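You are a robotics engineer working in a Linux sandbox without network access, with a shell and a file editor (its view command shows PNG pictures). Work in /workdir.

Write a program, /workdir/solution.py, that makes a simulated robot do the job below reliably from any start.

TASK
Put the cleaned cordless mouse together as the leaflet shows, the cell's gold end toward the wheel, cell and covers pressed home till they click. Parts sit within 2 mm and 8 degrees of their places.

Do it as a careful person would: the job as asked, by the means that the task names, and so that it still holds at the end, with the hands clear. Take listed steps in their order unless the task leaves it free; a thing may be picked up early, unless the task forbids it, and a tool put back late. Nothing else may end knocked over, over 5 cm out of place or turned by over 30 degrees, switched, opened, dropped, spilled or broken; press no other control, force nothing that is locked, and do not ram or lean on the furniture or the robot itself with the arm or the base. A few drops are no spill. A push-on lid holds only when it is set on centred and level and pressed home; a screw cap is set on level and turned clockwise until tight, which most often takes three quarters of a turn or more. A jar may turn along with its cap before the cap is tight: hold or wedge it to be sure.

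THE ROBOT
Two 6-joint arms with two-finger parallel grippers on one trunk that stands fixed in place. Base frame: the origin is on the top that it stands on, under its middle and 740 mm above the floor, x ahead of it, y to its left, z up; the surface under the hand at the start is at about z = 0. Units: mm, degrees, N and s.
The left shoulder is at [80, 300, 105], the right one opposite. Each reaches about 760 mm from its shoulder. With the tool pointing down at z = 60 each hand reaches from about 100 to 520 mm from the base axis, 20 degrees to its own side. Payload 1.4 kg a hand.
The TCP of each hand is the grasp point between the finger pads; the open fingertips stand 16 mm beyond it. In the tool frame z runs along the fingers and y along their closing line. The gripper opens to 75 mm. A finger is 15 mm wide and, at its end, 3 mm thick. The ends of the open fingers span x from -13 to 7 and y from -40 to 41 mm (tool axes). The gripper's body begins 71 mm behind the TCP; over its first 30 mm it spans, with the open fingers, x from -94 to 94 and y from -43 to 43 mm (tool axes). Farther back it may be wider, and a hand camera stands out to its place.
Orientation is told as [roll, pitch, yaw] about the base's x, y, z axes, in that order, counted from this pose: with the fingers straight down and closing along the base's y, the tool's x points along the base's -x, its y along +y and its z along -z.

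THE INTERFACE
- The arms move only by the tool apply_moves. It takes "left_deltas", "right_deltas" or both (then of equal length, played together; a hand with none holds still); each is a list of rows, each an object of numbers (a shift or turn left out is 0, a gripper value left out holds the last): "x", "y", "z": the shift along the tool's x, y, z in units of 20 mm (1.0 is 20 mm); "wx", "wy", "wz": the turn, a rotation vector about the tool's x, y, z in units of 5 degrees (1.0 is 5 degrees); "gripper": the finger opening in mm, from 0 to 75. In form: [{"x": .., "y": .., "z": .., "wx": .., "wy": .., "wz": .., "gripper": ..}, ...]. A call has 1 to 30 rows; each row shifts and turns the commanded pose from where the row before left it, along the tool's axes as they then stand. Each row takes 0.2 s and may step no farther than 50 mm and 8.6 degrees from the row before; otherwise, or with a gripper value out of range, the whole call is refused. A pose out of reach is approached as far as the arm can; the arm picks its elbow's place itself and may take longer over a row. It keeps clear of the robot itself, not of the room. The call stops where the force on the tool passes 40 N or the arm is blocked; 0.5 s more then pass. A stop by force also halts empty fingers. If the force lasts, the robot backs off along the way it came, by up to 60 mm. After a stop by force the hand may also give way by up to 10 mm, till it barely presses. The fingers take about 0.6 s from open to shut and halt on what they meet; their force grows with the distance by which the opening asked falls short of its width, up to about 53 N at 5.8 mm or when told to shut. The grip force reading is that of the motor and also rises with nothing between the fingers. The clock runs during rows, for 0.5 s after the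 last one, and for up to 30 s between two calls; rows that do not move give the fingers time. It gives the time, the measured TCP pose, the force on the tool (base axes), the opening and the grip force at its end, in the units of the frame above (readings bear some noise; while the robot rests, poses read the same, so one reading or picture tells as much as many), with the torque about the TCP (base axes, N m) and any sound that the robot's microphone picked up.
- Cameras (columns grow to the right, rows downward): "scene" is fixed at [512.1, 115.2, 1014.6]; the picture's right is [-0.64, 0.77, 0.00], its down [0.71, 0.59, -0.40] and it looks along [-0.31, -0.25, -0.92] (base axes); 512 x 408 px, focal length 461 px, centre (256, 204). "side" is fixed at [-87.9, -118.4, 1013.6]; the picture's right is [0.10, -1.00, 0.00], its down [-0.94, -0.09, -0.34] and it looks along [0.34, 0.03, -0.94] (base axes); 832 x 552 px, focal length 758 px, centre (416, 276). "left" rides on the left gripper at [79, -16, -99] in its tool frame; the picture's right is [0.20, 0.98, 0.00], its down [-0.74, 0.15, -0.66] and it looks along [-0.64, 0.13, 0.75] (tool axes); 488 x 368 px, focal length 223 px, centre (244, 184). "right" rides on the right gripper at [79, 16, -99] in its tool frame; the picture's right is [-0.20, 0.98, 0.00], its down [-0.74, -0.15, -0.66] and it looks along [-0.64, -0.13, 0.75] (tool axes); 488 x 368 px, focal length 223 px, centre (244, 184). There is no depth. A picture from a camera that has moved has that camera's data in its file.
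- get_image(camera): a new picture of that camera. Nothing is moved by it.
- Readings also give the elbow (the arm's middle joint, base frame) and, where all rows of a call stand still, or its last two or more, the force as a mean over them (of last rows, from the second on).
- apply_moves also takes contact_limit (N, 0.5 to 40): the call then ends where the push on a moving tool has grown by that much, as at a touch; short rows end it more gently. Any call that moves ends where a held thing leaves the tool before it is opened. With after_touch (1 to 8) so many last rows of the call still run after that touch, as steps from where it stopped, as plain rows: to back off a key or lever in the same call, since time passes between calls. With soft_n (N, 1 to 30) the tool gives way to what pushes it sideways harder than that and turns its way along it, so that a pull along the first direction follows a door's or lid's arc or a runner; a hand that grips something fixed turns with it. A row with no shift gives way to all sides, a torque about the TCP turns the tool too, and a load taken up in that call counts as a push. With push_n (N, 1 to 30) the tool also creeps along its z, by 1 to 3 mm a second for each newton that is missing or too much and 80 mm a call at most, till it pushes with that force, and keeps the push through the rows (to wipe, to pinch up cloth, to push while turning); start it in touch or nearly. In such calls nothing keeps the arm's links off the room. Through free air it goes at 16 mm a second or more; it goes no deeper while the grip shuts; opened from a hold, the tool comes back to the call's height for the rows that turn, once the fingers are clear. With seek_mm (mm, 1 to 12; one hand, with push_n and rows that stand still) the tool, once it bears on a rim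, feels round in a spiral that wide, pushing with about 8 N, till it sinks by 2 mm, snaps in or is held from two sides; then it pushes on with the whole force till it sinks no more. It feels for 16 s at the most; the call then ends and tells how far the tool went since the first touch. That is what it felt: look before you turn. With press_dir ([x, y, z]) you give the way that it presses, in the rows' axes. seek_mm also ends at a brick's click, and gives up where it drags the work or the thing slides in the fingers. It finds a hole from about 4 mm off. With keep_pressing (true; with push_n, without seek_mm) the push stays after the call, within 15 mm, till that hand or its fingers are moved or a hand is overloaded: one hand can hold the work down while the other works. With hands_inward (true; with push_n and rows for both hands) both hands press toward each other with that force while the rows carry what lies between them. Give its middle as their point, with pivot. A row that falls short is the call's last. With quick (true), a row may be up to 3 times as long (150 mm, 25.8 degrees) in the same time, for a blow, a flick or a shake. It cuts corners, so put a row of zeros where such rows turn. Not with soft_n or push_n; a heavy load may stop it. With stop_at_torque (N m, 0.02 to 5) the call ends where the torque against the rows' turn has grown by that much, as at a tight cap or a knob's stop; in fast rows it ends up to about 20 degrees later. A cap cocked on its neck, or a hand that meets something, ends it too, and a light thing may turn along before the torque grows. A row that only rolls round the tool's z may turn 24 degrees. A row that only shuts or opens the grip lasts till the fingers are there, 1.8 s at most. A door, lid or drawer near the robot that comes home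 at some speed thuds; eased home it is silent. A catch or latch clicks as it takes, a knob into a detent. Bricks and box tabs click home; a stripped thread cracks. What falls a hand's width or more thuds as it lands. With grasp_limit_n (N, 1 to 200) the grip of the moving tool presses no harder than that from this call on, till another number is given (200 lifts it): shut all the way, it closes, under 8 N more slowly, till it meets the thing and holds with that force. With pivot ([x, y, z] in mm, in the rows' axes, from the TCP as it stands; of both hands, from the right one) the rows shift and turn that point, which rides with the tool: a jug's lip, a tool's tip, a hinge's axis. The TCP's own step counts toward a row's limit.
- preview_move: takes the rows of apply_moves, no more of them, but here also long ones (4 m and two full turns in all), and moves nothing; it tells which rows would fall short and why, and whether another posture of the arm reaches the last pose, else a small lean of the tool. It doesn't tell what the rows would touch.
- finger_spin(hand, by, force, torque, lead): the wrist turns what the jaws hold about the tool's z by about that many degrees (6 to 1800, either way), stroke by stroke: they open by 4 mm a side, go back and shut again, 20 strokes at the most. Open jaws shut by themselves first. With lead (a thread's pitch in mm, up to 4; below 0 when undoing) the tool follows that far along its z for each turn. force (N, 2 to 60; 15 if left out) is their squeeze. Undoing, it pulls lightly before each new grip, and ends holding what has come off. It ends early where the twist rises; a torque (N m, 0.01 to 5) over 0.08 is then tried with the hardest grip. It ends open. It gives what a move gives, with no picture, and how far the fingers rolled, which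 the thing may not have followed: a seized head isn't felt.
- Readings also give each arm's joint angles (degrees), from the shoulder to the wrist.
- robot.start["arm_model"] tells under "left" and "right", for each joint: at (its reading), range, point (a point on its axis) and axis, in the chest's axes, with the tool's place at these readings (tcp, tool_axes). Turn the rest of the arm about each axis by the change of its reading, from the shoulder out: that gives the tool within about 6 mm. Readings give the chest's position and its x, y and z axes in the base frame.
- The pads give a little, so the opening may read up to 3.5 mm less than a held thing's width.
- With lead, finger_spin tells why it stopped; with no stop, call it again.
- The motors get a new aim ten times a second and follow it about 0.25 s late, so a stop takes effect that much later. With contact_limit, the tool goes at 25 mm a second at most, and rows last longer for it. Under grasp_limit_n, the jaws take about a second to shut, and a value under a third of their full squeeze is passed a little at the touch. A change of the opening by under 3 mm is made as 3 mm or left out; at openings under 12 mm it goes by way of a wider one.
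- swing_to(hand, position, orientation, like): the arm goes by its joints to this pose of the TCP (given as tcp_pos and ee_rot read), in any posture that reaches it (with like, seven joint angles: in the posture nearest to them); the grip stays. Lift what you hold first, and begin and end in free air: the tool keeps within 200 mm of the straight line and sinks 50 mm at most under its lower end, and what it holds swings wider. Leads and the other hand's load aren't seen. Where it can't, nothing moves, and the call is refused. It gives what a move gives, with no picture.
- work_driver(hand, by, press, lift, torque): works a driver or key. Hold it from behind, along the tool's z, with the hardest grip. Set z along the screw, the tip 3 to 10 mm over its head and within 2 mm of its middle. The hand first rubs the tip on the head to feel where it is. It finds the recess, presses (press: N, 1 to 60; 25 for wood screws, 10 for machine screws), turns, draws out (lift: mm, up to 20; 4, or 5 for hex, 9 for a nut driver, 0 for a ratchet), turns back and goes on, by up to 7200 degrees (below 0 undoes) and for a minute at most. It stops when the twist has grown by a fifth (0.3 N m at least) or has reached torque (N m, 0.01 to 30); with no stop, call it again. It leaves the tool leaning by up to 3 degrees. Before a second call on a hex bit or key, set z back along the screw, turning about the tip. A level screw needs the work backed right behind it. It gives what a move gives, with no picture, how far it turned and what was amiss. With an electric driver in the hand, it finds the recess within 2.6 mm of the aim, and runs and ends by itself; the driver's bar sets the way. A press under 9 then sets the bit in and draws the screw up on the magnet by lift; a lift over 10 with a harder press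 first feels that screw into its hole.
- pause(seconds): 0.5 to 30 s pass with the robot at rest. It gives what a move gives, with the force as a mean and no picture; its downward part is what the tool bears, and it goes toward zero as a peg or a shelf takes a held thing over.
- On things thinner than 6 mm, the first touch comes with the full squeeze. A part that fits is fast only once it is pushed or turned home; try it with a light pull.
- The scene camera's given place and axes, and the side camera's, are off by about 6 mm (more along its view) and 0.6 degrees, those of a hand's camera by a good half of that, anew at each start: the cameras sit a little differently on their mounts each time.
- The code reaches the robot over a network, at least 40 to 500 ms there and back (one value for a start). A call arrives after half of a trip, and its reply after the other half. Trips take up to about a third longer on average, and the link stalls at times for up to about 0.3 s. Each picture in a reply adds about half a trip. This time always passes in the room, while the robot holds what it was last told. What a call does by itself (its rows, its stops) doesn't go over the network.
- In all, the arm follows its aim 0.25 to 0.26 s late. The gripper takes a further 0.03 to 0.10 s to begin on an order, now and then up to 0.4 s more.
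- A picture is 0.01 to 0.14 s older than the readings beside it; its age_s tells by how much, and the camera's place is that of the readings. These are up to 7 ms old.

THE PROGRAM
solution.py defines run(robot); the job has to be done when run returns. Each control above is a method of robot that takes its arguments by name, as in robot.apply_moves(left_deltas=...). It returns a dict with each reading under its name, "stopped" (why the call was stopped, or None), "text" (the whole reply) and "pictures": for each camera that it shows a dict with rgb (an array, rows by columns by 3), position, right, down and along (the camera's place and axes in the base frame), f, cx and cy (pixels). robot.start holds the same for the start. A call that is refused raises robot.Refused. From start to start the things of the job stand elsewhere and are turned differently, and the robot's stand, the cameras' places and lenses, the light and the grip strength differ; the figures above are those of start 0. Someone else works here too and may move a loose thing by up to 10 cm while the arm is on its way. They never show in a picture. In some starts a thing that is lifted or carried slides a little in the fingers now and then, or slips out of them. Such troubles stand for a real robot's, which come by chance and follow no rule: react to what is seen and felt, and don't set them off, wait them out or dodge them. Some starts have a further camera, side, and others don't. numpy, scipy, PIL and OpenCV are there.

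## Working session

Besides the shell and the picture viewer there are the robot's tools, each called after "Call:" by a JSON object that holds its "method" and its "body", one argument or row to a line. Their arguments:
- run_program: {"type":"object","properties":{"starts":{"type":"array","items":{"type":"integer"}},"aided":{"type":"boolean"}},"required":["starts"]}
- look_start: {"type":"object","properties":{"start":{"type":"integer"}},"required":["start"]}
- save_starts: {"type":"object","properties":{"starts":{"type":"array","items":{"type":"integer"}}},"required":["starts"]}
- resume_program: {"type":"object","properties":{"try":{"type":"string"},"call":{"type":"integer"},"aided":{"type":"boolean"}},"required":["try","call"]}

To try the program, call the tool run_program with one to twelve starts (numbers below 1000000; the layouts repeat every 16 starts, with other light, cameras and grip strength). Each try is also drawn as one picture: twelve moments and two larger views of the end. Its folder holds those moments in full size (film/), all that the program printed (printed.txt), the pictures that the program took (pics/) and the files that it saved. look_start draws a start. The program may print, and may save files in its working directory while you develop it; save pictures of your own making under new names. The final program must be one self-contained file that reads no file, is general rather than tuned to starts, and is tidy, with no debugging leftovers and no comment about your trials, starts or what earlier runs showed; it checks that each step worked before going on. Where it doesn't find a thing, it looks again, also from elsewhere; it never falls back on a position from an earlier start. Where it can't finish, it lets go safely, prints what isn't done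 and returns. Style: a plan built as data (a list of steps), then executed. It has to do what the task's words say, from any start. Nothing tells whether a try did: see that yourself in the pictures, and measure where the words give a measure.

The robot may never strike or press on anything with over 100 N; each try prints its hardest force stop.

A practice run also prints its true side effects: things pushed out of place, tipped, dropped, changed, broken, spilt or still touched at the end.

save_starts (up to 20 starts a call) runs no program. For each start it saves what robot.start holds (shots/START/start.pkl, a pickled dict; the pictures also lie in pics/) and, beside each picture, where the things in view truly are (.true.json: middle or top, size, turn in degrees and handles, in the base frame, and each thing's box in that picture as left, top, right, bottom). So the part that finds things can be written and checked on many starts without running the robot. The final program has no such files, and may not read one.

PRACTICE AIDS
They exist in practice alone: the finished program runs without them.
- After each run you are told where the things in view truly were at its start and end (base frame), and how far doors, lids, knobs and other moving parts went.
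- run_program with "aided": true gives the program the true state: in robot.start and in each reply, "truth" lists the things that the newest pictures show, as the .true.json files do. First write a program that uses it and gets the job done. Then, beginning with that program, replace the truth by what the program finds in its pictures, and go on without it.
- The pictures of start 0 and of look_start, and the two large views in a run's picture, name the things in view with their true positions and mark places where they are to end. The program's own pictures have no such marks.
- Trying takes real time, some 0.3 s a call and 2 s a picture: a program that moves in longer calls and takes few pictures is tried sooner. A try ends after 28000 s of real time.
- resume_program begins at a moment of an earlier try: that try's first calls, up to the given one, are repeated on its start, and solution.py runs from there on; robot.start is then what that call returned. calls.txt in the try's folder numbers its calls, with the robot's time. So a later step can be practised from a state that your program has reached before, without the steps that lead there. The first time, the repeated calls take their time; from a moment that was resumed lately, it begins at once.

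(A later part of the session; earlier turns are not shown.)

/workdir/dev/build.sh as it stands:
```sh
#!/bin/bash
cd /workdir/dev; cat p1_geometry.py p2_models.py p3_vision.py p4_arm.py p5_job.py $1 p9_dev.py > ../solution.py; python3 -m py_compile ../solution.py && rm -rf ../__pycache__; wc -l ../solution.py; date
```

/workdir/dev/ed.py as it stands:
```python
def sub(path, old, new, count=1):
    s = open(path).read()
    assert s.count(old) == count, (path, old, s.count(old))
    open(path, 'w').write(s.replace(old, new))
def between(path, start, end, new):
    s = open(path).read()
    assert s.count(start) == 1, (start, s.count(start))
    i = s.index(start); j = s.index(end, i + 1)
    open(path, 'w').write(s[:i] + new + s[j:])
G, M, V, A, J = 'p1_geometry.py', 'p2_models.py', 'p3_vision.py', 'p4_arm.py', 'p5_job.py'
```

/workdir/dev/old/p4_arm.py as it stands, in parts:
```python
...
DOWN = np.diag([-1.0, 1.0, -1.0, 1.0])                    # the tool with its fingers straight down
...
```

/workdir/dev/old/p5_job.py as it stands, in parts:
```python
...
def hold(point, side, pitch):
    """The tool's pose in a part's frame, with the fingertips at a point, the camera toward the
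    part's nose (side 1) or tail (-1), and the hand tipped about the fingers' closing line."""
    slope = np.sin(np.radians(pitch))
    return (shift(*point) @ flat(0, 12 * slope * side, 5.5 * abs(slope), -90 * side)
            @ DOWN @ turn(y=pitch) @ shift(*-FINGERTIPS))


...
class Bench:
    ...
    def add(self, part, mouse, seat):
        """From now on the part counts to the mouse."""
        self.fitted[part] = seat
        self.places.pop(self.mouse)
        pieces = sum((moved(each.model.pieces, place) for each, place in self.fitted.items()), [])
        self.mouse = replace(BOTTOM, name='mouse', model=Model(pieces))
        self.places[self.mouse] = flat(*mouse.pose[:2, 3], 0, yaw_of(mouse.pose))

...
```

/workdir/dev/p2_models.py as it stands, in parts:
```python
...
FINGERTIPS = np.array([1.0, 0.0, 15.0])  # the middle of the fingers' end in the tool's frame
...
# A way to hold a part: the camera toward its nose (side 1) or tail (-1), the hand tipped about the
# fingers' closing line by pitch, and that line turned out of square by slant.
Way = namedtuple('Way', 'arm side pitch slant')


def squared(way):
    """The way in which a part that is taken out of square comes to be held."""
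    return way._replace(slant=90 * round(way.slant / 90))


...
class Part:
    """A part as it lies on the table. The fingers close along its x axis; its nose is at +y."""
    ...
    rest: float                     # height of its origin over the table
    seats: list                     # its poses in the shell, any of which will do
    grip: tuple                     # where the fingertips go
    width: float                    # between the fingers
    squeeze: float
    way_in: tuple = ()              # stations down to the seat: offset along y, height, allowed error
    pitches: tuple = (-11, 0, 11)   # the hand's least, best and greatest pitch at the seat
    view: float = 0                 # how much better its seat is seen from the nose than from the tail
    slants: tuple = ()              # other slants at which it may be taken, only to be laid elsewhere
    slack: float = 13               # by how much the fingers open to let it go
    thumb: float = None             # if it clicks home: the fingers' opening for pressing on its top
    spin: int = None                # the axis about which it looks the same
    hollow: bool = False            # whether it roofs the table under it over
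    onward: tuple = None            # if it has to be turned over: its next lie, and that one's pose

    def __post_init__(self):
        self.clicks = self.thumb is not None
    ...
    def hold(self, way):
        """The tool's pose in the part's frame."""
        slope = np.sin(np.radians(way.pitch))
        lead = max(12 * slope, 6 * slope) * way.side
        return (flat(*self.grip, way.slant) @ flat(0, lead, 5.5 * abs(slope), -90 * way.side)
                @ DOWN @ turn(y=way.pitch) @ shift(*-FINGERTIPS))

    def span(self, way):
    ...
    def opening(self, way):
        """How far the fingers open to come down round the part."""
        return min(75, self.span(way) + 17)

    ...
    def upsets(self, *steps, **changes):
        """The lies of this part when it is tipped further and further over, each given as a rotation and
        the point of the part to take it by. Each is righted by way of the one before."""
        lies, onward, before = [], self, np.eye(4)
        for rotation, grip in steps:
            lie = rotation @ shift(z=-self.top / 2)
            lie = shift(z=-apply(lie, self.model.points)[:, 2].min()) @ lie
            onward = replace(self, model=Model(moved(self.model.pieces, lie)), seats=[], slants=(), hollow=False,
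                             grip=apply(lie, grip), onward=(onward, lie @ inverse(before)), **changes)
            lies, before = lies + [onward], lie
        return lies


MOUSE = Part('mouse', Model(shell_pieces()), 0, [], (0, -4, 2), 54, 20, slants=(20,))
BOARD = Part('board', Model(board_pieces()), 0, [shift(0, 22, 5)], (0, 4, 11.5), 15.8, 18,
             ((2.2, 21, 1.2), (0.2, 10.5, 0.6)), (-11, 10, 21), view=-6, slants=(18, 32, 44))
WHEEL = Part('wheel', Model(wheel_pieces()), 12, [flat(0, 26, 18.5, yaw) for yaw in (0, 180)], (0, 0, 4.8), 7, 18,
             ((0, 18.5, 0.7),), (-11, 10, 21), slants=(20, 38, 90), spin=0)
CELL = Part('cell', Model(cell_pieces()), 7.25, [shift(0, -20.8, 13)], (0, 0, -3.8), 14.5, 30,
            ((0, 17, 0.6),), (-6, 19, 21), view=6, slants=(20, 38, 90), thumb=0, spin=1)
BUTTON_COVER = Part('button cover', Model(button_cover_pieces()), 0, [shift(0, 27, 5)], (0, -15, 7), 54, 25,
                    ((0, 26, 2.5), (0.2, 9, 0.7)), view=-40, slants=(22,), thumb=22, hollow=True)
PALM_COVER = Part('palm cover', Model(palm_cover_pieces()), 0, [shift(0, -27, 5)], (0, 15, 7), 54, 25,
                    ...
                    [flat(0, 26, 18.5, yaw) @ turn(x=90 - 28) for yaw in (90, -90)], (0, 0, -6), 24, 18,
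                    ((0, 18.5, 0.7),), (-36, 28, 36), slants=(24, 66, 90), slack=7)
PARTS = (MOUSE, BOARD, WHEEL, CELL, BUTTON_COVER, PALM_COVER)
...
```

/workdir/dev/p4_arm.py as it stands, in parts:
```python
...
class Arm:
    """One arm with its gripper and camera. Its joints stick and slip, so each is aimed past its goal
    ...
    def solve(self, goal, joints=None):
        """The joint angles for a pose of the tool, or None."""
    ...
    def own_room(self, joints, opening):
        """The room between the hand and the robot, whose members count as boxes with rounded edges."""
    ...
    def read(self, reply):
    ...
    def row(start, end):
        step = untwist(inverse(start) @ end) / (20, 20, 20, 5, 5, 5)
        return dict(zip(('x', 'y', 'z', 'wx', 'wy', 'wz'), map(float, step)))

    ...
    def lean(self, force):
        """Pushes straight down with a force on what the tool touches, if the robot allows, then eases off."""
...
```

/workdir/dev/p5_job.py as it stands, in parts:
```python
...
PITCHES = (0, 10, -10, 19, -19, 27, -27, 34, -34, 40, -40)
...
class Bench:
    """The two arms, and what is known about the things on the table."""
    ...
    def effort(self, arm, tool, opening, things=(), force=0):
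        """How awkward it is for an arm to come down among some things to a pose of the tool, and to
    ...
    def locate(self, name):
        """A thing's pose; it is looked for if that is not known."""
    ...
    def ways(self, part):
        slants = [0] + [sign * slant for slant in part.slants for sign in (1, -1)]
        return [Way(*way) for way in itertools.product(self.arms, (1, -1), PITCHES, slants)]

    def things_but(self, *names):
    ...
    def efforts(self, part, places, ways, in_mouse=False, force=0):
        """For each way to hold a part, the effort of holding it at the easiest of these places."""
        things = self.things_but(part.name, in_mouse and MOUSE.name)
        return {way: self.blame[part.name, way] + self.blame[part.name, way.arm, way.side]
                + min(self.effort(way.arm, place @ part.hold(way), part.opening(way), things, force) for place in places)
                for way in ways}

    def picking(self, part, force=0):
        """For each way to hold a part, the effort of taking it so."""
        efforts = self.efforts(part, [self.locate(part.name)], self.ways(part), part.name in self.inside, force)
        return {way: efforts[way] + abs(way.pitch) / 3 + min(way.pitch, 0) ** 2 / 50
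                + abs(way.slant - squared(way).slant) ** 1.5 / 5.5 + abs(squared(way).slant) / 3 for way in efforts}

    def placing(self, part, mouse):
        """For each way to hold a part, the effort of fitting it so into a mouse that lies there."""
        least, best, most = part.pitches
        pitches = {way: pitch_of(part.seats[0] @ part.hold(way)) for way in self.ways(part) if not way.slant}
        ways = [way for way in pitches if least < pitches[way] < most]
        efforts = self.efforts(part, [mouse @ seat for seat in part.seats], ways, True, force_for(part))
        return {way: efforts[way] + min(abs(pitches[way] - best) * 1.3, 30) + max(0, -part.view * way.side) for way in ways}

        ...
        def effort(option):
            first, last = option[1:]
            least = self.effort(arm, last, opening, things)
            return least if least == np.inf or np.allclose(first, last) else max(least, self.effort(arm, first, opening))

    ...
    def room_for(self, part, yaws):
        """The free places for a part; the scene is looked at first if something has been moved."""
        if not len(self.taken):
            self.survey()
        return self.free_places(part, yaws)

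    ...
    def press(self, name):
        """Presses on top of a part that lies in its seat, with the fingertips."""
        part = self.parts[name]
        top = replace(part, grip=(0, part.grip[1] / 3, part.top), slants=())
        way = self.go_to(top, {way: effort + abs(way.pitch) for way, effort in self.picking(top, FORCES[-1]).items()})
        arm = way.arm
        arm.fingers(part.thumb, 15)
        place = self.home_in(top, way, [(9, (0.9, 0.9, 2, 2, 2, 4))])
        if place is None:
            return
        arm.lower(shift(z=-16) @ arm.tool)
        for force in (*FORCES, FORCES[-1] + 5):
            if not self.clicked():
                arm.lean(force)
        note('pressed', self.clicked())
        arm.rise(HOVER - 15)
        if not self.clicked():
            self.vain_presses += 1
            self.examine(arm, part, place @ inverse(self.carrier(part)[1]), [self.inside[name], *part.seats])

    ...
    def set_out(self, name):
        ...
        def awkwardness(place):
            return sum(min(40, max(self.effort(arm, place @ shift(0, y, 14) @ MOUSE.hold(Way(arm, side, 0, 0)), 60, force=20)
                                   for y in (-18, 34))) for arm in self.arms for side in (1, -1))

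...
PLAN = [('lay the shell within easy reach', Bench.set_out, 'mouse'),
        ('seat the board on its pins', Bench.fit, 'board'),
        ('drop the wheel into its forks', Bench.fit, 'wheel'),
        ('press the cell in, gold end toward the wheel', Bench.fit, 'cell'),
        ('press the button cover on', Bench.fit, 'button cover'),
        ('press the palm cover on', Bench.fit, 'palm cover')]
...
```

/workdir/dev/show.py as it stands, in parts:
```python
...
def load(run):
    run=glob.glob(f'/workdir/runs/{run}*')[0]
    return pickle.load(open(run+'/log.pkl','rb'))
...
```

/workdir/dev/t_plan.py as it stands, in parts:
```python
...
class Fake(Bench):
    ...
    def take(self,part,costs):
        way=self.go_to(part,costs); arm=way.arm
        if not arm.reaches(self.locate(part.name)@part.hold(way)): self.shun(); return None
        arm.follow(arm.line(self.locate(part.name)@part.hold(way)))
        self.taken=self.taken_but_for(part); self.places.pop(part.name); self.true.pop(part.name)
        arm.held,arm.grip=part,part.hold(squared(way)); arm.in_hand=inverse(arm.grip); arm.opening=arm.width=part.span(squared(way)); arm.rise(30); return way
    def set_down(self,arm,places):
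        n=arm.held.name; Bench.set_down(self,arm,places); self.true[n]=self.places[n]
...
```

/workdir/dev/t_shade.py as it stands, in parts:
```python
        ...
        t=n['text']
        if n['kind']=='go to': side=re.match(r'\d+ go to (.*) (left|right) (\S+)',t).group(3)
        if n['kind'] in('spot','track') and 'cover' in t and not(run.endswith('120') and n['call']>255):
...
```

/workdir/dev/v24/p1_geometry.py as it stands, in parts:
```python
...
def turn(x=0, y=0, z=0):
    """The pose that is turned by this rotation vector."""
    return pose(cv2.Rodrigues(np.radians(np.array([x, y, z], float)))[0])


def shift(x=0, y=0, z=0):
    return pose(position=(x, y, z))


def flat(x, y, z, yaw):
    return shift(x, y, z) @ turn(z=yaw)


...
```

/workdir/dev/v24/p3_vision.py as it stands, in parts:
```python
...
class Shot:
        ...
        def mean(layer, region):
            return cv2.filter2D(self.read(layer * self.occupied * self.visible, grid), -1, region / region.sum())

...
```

```bash
cd /workdir/dev; export OMP_NUM_THREADS=1; cat > e9.py <<'EOF'
from ed import *
sub(M, """# fingers' closing line by pitch, and that line turned out of square by slant.
Way = namedtuple('Way', 'arm side pitch slant')
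""", """# fingers' closing line by pitch, and that line turned out of square by slant and out of level by lean.
Way = namedtuple('Way', 'arm side pitch slant lean', defaults=(0, 0, 0))
""")
sub(M, "slant=90 * round(way.slant / 90))", "slant=90 * round(way.slant / 90), lean=0)")
sub(M, """        return (flat(*self.grip, way.slant) @ flat(0, lead, 5.5 * abs(slope), -90 * way.side)
                @ DOWN @ turn(y=way.pitch) @ shift(*-FINGERTIPS))
""", """        return (flat(*self.grip, way.slant) @ shift(0, lead, 5.5 * abs(slope) + abs(way.lean) / 7) @ turn(y=way.lean)
                @ turn(z=-90 * way.side) @ DOWN @ turn(y=way.pitch) @ shift(*-FINGERTIPS))
""")
EOF
python3 e9.py; cat > t_loose.py <<'EOF'
import sys
from dv import *
def note(*a,**k): pass
exec(open('p4_arm.py').read()); exec(open('p5_job.py').read())
Arm.find_mount=lambda s,p:np.eye(4)
s=pickle.load(open('../shots/10/start.pkl','rb')); R=type('R',(),dict(start=s)); B=Bench(R); rng=np.random.default_rng(1)
for part,sets,r0 in [[(CELL,{'sq':[(0,0)],'20':[(20,0)],'38':[(38,0)],'lean':[(0,15)],'both':[(20,15)],'90':[(90,0)]},75),(BOARD,{'sq':[(0,0)],'18':[(18,0)],'32':[(32,0)],'lean':[(0,14)],'both':[(18,14)]},80)],
   [(BUTTON_COVER,{'sq':[(0,0)],'22':[(22,0)],'lean':[(0,8)],'both':[(22,8)],'90':[(90,0)]},100),(MOUSE,{'sq':[(0,0)],'20':[(20,0)],'lean':[(0,6)],'both':[(20,6)]},120)]][int(sys.argv[1])]:
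    res=[]
    for k in range(60):
        a=np.radians(rng.uniform(-85,30)); r=r0+rng.uniform(0,25); c=np.array([60,300])+r*np.array([np.cos(a),np.sin(a)])
        if k%4==0: a=np.radians(rng.uniform(-60,60)); c=(r+10)*np.array([np.cos(a),np.sin(a)])
        place=flat(*c,part.rest,rng.uniform(0,360)); row=[]
        for name,lst in sets.items():
            best=-20
            for (sl,le),s1,s2,arm,side,pitch in itertools.product(lst,(1,-1),(1,-1),B.arms,(1,-1),(0,10,-10,19,-19,27,-27)):
                if (s1<0 and not sl) or (s2<0 and not le): continue
                way=Way(arm,side,pitch,sl*s1,le*s2); tool=place@part.hold(way); op=part.opening(way)
                if B.effort(arm,tool,op)<np.inf:
                    j=arm.solve(tool); best=max(best,min(arm.own_room(j,op),arm.own_room(arm.solve(shift(z=45)@tool,j),op)))
            row.append(best)
        res.append(row)
    ok=np.array(res)>4; names=list(sets)
    print(part.name,'square',ok[:,0].mean(),'+first slant',ok[:,:2].any(1).mean(),{names[i]:ok[:,[0,1,i]].any(1).mean().round(2) for i in range(2,len(names))},'all',ok.any(1).mean())
EOF
python3 t_loose.py 0 > /tmp/a.txt & python3 t_loose.py 1 > /tmp/b.txt; wait; cat /tmp/a.txt /tmp/b.txt
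```

```text
cell square 0.38333333333333336 +first slant 0.48333333333333334 {'38': np.float64(0.55), 'lean': np.float64(0.62), 'both': np.float64(0.72), '90': np.float64(0.57)} all 0.8166666666666667
board square 0.3333333333333333 +first slant 0.4166666666666667 {'32': np.float64(0.45), 'lean': np.float64(0.55), 'both': np.float64(0.65)} all 0.6666666666666666
button cover square 0.6833333333333333 +first slant 0.8333333333333334 {'lean': np.float64(0.85), 'both': np.float64(0.87), '90': np.float64(0.88)} all 0.9333333333333333
mouse square 0.8666666666666667 +first slant 0.8833333333333333 {'lean': np.float64(0.88), 'both': np.float64(0.88)} all 0.8833333333333333
```

```bash
cd /workdir/dev; export OMP_NUM_THREADS=1; cat > e9.py <<'EOF'
from ed import *
sub(M, "    slants: tuple = ()              # other slants at which it may be taken, only to be laid elsewhere", "    askew: tuple = ()               # slants and leans at which it may be taken, only to be laid elsewhere")
sub(M, "seats=[], slants=(), hollow", "seats=[], askew=(), hollow")
sub(M, "54, 20, slants=(20,))", "54, 20, askew=((20, 0),))")
sub(M, "view=-6, slants=(18, 32, 44))", "view=-6,\n             askew=((18, 0), (32, 0), (0, 14), (18, 14)))")
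sub(M, "slants=(20, 38, 90), spin=0)", "spin=0, askew=((20, 0), (0, 14), (20, 14), (90, 0)))")
sub(M, "slants=(20, 38, 90), thumb=0, spin=1)", "thumb=0, spin=1,\n            askew=((20, 0), (38, 0), (0, 15), (20, 15), (90, 0)))")
sub(M, "slants=(22,), thumb=22, hollow=True)", "thumb=22, hollow=True, askew=COVER_ASKEW)", 2)
sub(M, "BUTTON_COVER = Part(", "COVER_ASKEW = ((22, 0), (22, 8), (90, 0))\nBUTTON_COVER = Part(")
sub(M, "slants=(24, 66, 90), slack=7)", "slack=7, askew=((24, 0), (66, 0), (90, 0)))")
sub(J, "part.top), slants=())", "part.top), askew=())")
sub(J, """        slants = [0] + [sign * slant for slant in part.slants for sign in (1, -1)]
        return [Way(*way) for way in itertools.product(self.arms, (1, -1), PITCHES, slants)]
""", """        turns = [(0, 0)] + [pair for slant, lean in part.askew for pair in itertools.product({slant, -slant}, {lean, -lean})]
        return [Way(*way, *pair) for way in itertools.product(self.arms, (1, -1), PITCHES) for pair in turns if pair[0] > -90]
""")
sub(J, """        return {way: efforts[way] + abs(way.pitch) / 3 + min(way.pitch, 0) ** 2 / 50
""", """        return {way: efforts[way] + abs(way.pitch) / 3 + min(way.pitch, 0) ** 2 / 50 + 1.2 * abs(way.lean)
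""")
sub(J, "for way in self.ways(part) if not way.slant}", "for way in self.ways(part) if not (way.slant or way.lean)}")
sub(J, "Way(arm, side, 0, 0)", "Way(arm, side)")
EOF
python3 e9.py; cat > x_askew.py <<'EOF'


RNG = np.random.default_rng()
def odd(kind):
    def step(B, name):
        if (name, kind) in DONE: return
        part = B.parts[name]; B.locate(name); part = B.parts[name]
        for _ in range(3):
            costs = {w: e - abs(w.pitch) / 2 + 8 * RNG.random() for w, e in B.picking(part).items() if (abs(w.slant), abs(w.lean)) == kind and 0 <= w.pitch < 30}
            DONE.add((name, kind))
            way = B.take(part, costs)
            if way: break
        B.set_down(way.arm, B.room_for(part, range(0, 360, 30)))
    return step
DONE = set()
PLAN[:] = [('', odd(kind), p.name) for p in PARTS[1:] for kind in p.askew if kind[1] or kind[0] == 90]
EOF
./build.sh x_askew.py; (timeout 550 python3 t_plan.py '[2,10,0]' > /tmp/a.txt 2>&1 & timeout 550 python3 t_plan.py '[11,12,13,4]' > /tmp/b.txt 2>&1; wait; cat /tmp/a.txt /tmp/b.txt)
```

```text
1990 ../solution.py
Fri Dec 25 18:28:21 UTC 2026
2 mou:r-1/0/0=0 DOWN<210 -60 -60> (5/0) boa:l-1/10/0=0 (3/0) whe:l+1/10/0=0 (88/6) cel:l+1/0/0=15 DOWN<170 40 -90> (12/6) cel:l-1/19/0=0 (2/0) but:r-1/0/0=0 (88/0) pal:r-1/0/-22=-8 DOWN<170 40 30> (2/0) pal:l+1/0/0=0 32s
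10 mou:l-1/0/0=0 DOWN<210 80 -120> (5/1) boa:l-1/10/0=0 (8/1) whe:l+1/10/0=0 (inf/7) cel:l+1/27/-20=-15 DOWN<190 0 90> (18/7) cel:r-1/19/0=0 (22/0) but:l-1/0/0=0 (3/1) pal:r+1/0/0=0 32s
0 (inf/0) boa:r-1/19/-18=0 DOWN<170 40 -120> (5/0) boa:l-1/10/0=0 (inf/3) whe:r-1/0/0=0 DOWN<190 20 90> (8/3) whe:l+1/10/0=0 (32/12) cel:l-1/0/0=0 (inf/0) but:r+1/0/0=0 DOWN<210 0 -120> (2/0) but:l-1/0/0=0 (inf/40) pal:r+1/0/0=0 DOWN<210 0 120> (42/40) pal:l-1/0/0=0 38s
11 (inf/0) boa:r-1/19/32=0 DOWN<170 60 -120> (3/0) boa:r-1/10/0=0 (3/0) whe:r-1/10/0=0 (30/6) cel:l-1/10/0=0 (2/0) but:r-1/0/0=0 (69/13) pal:r-1/0/0=0 27s
12 mou:l-1/0/0=0 DOWN<210 20 -90> (3/0) boa:l-1/10/0=0 (6/2) whe:l+1/10/0=0 (44/6) TROUBLE no hand reaches the cell (76/12) cel:l-1/27/20=0 DOWN<210 100 90> (21/12) cel:r-1/19/0=0 (2/0) but:l-1/0/0=0 (32/2) pal:r+1/0/0=0 32s
13 mou:l+1/0/0=0 DOWN<210 -20 90> (5/0) boa:r-1/10/0=0 (5/0) whe:l+1/10/0=0 (12/6) cel:l-1/19/0=0 (inf/2) but:r+1/10/90=0 DOWN<190 80 180> (4/2) but:l-1/0/0=0 (14/0) pal:r+1/0/0=0 27s
4 (inf/6) boa:l+1/34/0=0 DOWN<170 -180 120> (11/6) boa:r+1/10/0=0 (5/1) whe:r+1/10/0=0 (34/16) cel:l-1/0/0=0 (21/13) but:l-1/-10/0=0 (inf/0) pal:r-1/0/0=0 DOWN<190 80 60> (0/0) pal:r+1/0/0=0 30s
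```

Call:
{"method": "run_program", "body": {
  "starts": [133,142,132]
}}

```text
start 133: the program ran to its end; ended at 617 s after 313 calls; force stops 0; side effects: none; picture: runs/031_start133/film.png
truly, at the start (base frame, mm): mouse bottom shell middle [262.0, -134.0, 10.0], turned 168.0 degrees; mouse board middle [172.0, 137.0, 8.0], turned -119.0 degrees; mouse wheel middle [231.0, 24.0, 12.0], turned -141.0 degrees; penlight cell middle [323.0, 34.0, 7.0], turned -8.0 degrees; button cover middle [292.0, 141.0, 14.0], turned -73.0 degrees; palm cover middle [143.0, -88.0, 15.0], turned -67.0 degrees; wheel holder middle [218.0, 205.0, 5.0], turned -90.0 degrees; cell rest middle [168.0, 280.0, 3.0], turned -90.0 degrees; leaflet middle [476.0, 15.0, 133.0], turned -84.0 degrees
truly, at the end (base frame, mm): mouse bottom shell middle [262.0, -134.0, 10.0], turned 168.0 degrees; mouse board middle [169.0, 47.0, 8.0], turned -30.0 degrees; mouse wheel middle [227.0, 8.0, 12.0], turned -179.0 degrees; penlight cell middle [248.0, 69.0, 7.0], turned 60.0 degrees; button cover middle [315.0, -10.0, 14.0], turned -92.0 degrees; palm cover middle [169.0, -53.0, 15.0], turned -115.0 degrees; cell rest middle [168.0, 280.0, 3.0], turned -90.0 degrees; wheel holder middle [218.0, 205.0, 5.0], turned -90.0 degrees

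start 142: the program ran to its end; ended at 602 s after 287 calls; force stops 0; side effects: none; picture: runs/031_start142/film.png
truly, at the start (base frame, mm): mouse bottom shell middle [88.0, 131.0, 10.0], turned 170.0 degrees; mouse board middle [101.0, -10.0, 8.0], turned -134.0 degrees; mouse wheel middle [247.0, 91.0, 12.0], turned -167.0 degrees; penlight cell middle [284.0, -22.0, 7.0], turned 61.0 degrees; button cover middle [154.0, -128.0, 14.0], turned 63.0 degrees; palm cover middle [320.0, -112.0, 15.0], turned -177.0 degrees; cell rest middle [268.0, 230.0, 3.0], turned -90.0 degrees; wheel holder middle [318.0, 155.0, 5.0], turned -90.0 degrees; leaflet middle [593.0, -109.0, 133.0], turned -94.0 degrees; scorched cell middle [279.0, 635.0, 13.0], turned -90.0 degrees; spare cell rest middle [278.0, 635.0, 3.0], turned -90.0 degrees
truly, at the end (base frame, mm): mouse bottom shell middle [88.0, 131.0, 10.0], turned 170.0 degrees; mouse board middle [128.0, 45.0, 8.0], turned -151.0 degrees; mouse wheel middle [233.0, -50.0, 8.0], turned -93.0 degrees; penlight cell middle [225.0, 4.0, 7.0], turned 32.0 degrees; button cover middle [171.0, -58.0, 14.0], turned -120.0 degrees; palm cover middle [316.0, 25.0, 15.0], turned -155.0 degrees; spare cell rest middle [278.0, 635.0, 3.0], turned -90.0 degrees; cell rest middle [268.0, 230.0, 3.0], turned -90.0 degrees

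start 132: the program ran to its end; ended at 614 s after 306 calls; force stops 0; side effects: none; picture: runs/031_start132/film.png
truly, at the start (base frame, mm): mouse bottom shell middle [232.0, -50.0, 10.0], turned 178.0 degrees; mouse board middle [167.0, 295.0, 8.0], turned 85.0 degrees; mouse wheel middle [191.0, 83.0, 12.0], turned 69.0 degrees; penlight cell middle [321.0, 42.0, 7.0], turned -95.0 degrees; button cover middle [332.0, -63.0, 14.0], turned 149.0 degrees; palm cover middle [280.0, -232.0, 15.0], turned -111.0 degrees; wheel holder middle [318.0, 205.0, 5.0], turned -90.0 degrees; cell rest middle [268.0, 280.0, 3.0], turned -90.0 degrees; leaflet middle [550.0, -4.0, 133.0], turned -98.0 degrees
truly, at the end (base frame, mm): mouse bottom shell middle [232.0, -50.0, 10.0], turned 178.0 degrees; mouse board middle [253.0, 120.0, 8.0], turned 119.0 degrees; mouse wheel middle [166.0, 41.0, 12.0], turned 59.0 degrees; penlight cell middle [168.0, -111.0, 7.0], turned 29.0 degrees; button cover middle [332.0, -30.0, 14.0], turned -2.0 degrees; palm cover middle [313.0, -125.0, 15.0], turned -150.0 degrees; cell rest middle [268.0, 280.0, 3.0], turned -90.0 degrees; wheel holder middle [318.0, 205.0, 5.0], turned -90.0 degrees; pack cover middle [278.0, 900.0, 20.0], turned -90.0 degrees; battery pack shell middle [278.0, 900.0, 16.0], turned -90.0 degrees
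```

```bash
cd /workdir/dev; for d in ../runs/031_*; do echo "== $d"; grep -E "^[0-9]+ (go to|gripped|TROUBLE|CRASH|feel)" $d/notes.txt | sed -E 's/^[0-9]+ //; s/button cover/BC/; s/palm cover/PC/; s/(left|right) //' | awk '/^go to/{printf "\n%s p%s s%s l%s", $3,$5,$6,$7; n=0; next} /^gripped/{printf " g%s", $2; next} /^feel/{if(n++==0) printf " f%s %s %s %s %s %s %s", $2,$4,$5,$6,$7,$8,$9; next} {printf " %s", $0}'; echo; done
```

```text
== ../runs/031_start132

board p27 s0 l-14 g0.00 TROUBLE the grip on the board failed
board p19 s18 l-14 g17.30 f0.66 [-0.2 -3.6 -1.5 -1.8 1.3 -0.2]
wheel p19 s0 l14 g6.20 f0.80 [0.2 0.3 -1.9 -0.0 -0.8 0.4]
wheel p27 s-20 l-14 g6.80 f0.75 [-0.9 1.4 -1.5 -0.0 1.5 0.2]
wheel p27 s90 l0 g22.70 f0.83 [-0.1 -0.2 -0.1 -0.0 -0.6 -0.7]
cell p0 s0 l-15 g13.00 f0.78 [-0.2 0.2 -2.0 0.2 0.0 -0.2]
cell p10 s20 l-15 g12.40 f0.76 [-0.2 -0.1 -3.0 -1.4 -0.0 -1.7]
cell p0 s90 l0 g49.70 f0.81 [0.2 -0.2 0.4 -2.2 -0.0 -1.2]
BC p0 s22 l8 g58.30 f0.76 [7.2 -0.5 0.5 1.2 -7.9 -21.9]
BC p0 s90 l0 TROUBLE the fingers do not get to the BC
PC p19 s-22 l-8 g58.60 f0.84 [4.4 1.4 -2.2 1.6 6.2 21.0]
PC p10 s90 l0 TROUBLE the fingers do not get to the PC
== ../runs/031_start133

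board p27 s0 l14 g15.60 f0.75 [2.7 0.1 -0.1 -3.1 -2.0 0.6]
board p27 s18 l-14 g17.80 f0.69 [-1.4 1.1 -0.9 -0.1 0.2 -0.4]
wheel p10 s0 l-14 g7.30 f0.70 [-0.3 -1.8 -0.5 0.0 0.7 -0.9]
wheel p27 s-20 l-14 g7.00 f0.71 [-0.5 1.4 -0.9 -0.0 0.9 1.1]
wheel p0 s90 l0 g21.60 f0.89 [0.1 -0.3 -1.4 -0.0 -0.2 0.2]
cell p10 s0 l-15 g13.00 f0.83 [0.2 -0.8 -2.3 1.2 0.0 0.3]
cell p10 s20 l-15 g13.00 f0.86 [-0.3 -0.8 -2.1 1.1 -0.0 1.3]
cell p0 s90 l0 g49.50 f0.79 [-0.2 -0.6 1.5 -2.7 -0.0 -1.3]
BC p10 s22 l8 g58.50 f0.58 [6.1 -1.5 0.4 4.7 -2.2 -20.2]
BC p0 s90 l0 TROUBLE the fingers do not get to the BC
PC p10 s-22 l-8 g58.50 f0.71 [4.5 0.4 0.4 -0.3 4.0 15.6]
PC p0 s90 l0 TROUBLE the fingers do not get to the PC
== ../runs/031_start142

board p27 s0 l-14 TROUBLE the board was lost from view
board p10 s-18 l-14 TROUBLE the arm was stopped (stopped in row 2 (left hand): the held thing left the tool; the commanded pose is now the measured one)
wheel p10 s0 l14 g7.20 f0.75 [0.3 0.8 -0.8 0.0 -1.3 0.9]
wheel p27 s20 l14 g6.80 f0.75 [-0.2 -3.1 -0.5 0.0 0.4 -2.2]
wheel p0 s90 l0 g21.70 TROUBLE the wheel slipped
cell p27 s0 l-15 g12.90 f0.80 [0.0 -1.0 -0.9 -0.6 -0.0 -0.2]
cell p27 s20 l15 g12.50 f0.86 [-0.4 1.3 -1.7 1.3 -0.0 -0.8]
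cell p0 s90 l0 g48.30 f0.83 [0.3 0.1 0.3 -1.7 -0.0 -0.2]
BC p27 s-22 l-8 g58.10 f0.74 [-6.9 -0.7 -0.7 1.3 7.6 20.2]
BC p10 s90 l0 TROUBLE the fingers do not get to the BC
PC p27 s22 l-8 g58.10 f0.72 [-3.0 -0.5 0.2 3.4 -7.5 -17.8]
PC p19 s90 l0 TROUBLE the fingers do not get to the PC
```

```bash
cd /workdir/dev; ls; grep -n "ASKEW" *.py; wc -l p*.py; cat build.sh
```

```text
board3.pkl
brief.sh
build.sh
button3.pkl
button4.pkl
calls.py
cell3.pkl
cell4.pkl
dv.py
e1.py
e2.py
e3.py
e4.py
e5.py
e6.py
e7.py
e8.py
e9.py
ed.py
eng.py
finger.pkl
fit_all.py
fit_b.py
fit_f.py
fit_g.py
fit_shell.py
flow.sh
fs2.py
g_fit.py
g_fit2.py
g_fit3.py
g_load.py
g_scan.py
guard1.pkl
lib0.py
mont.py
mont2.py
old
p1_geometry.py
p2_models.py
p3_vision.py
p4_arm.py
p5_job.py
p9_dev.py
palm3.pkl
palm4.pkl
resume.txt
s.txt
shell.pkl
shell2.pkl
shell3.pkl
show.py
st_ins.py
st_off.py
st_reach.py
t1.py
t_a.py
t_back.py
t_cal.py
t_cal2.py
t_cell.py
t_depth.py
t_eval.py
t_feel.py
t_feel2.py
t_feel3.py
t_loose.py
t_mask.py
t_mount.py
t_plan.py
t_plan24.py
t_rum.py
t_scene.py
t_shade.py
t_tone.py
t_x.py
tones.pkl
tones.py
v17
v21
v24
wheel3.pkl
x_askew.py
x_drop.py
x_drop2.py
x_flip.py
x_flipb.py
x_resume.py
x_resume120.py
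e9.py:8:sub(M, "slants=(22,), thumb=22, hollow=True)", "thumb=22, hollow=True, askew=COVER_ASKEW)", 2)
e9.py:9:sub(M, "BUTTON_COVER = Part(", "COVER_ASKEW = ((22, 0), (22, 8), (90, 0))\nBUTTON_COVER = Part(")
p2_models.py:243:COVER_ASKEW = ((22, 0), (22, 8), (90, 0))
p2_models.py:245:                    ((0, 26, 2.5), (0.2, 9, 0.7)), view=-40, thumb=22, hollow=True, askew=COVER_ASKEW)
p2_models.py:247:                  ((-4, 33, 2), (-0.3, 9, 0.7)), view=40, thumb=22, hollow=True, askew=COVER_ASKEW)
    92 p1_geometry.py
   259 p2_models.py
   354 p3_vision.py
   353 p4_arm.py
   880 p5_job.py
    36 p9_dev.py
  1974 total
#!/bin/bash
cd /workdir/dev; cat p1_geometry.py p2_models.py p3_vision.py p4_arm.py p5_job.py $1 p9_dev.py > ../solution.py; python3 -m py_compile ../solution.py && rm -rf ../__pycache__; wc -l ../solution.py; date
```

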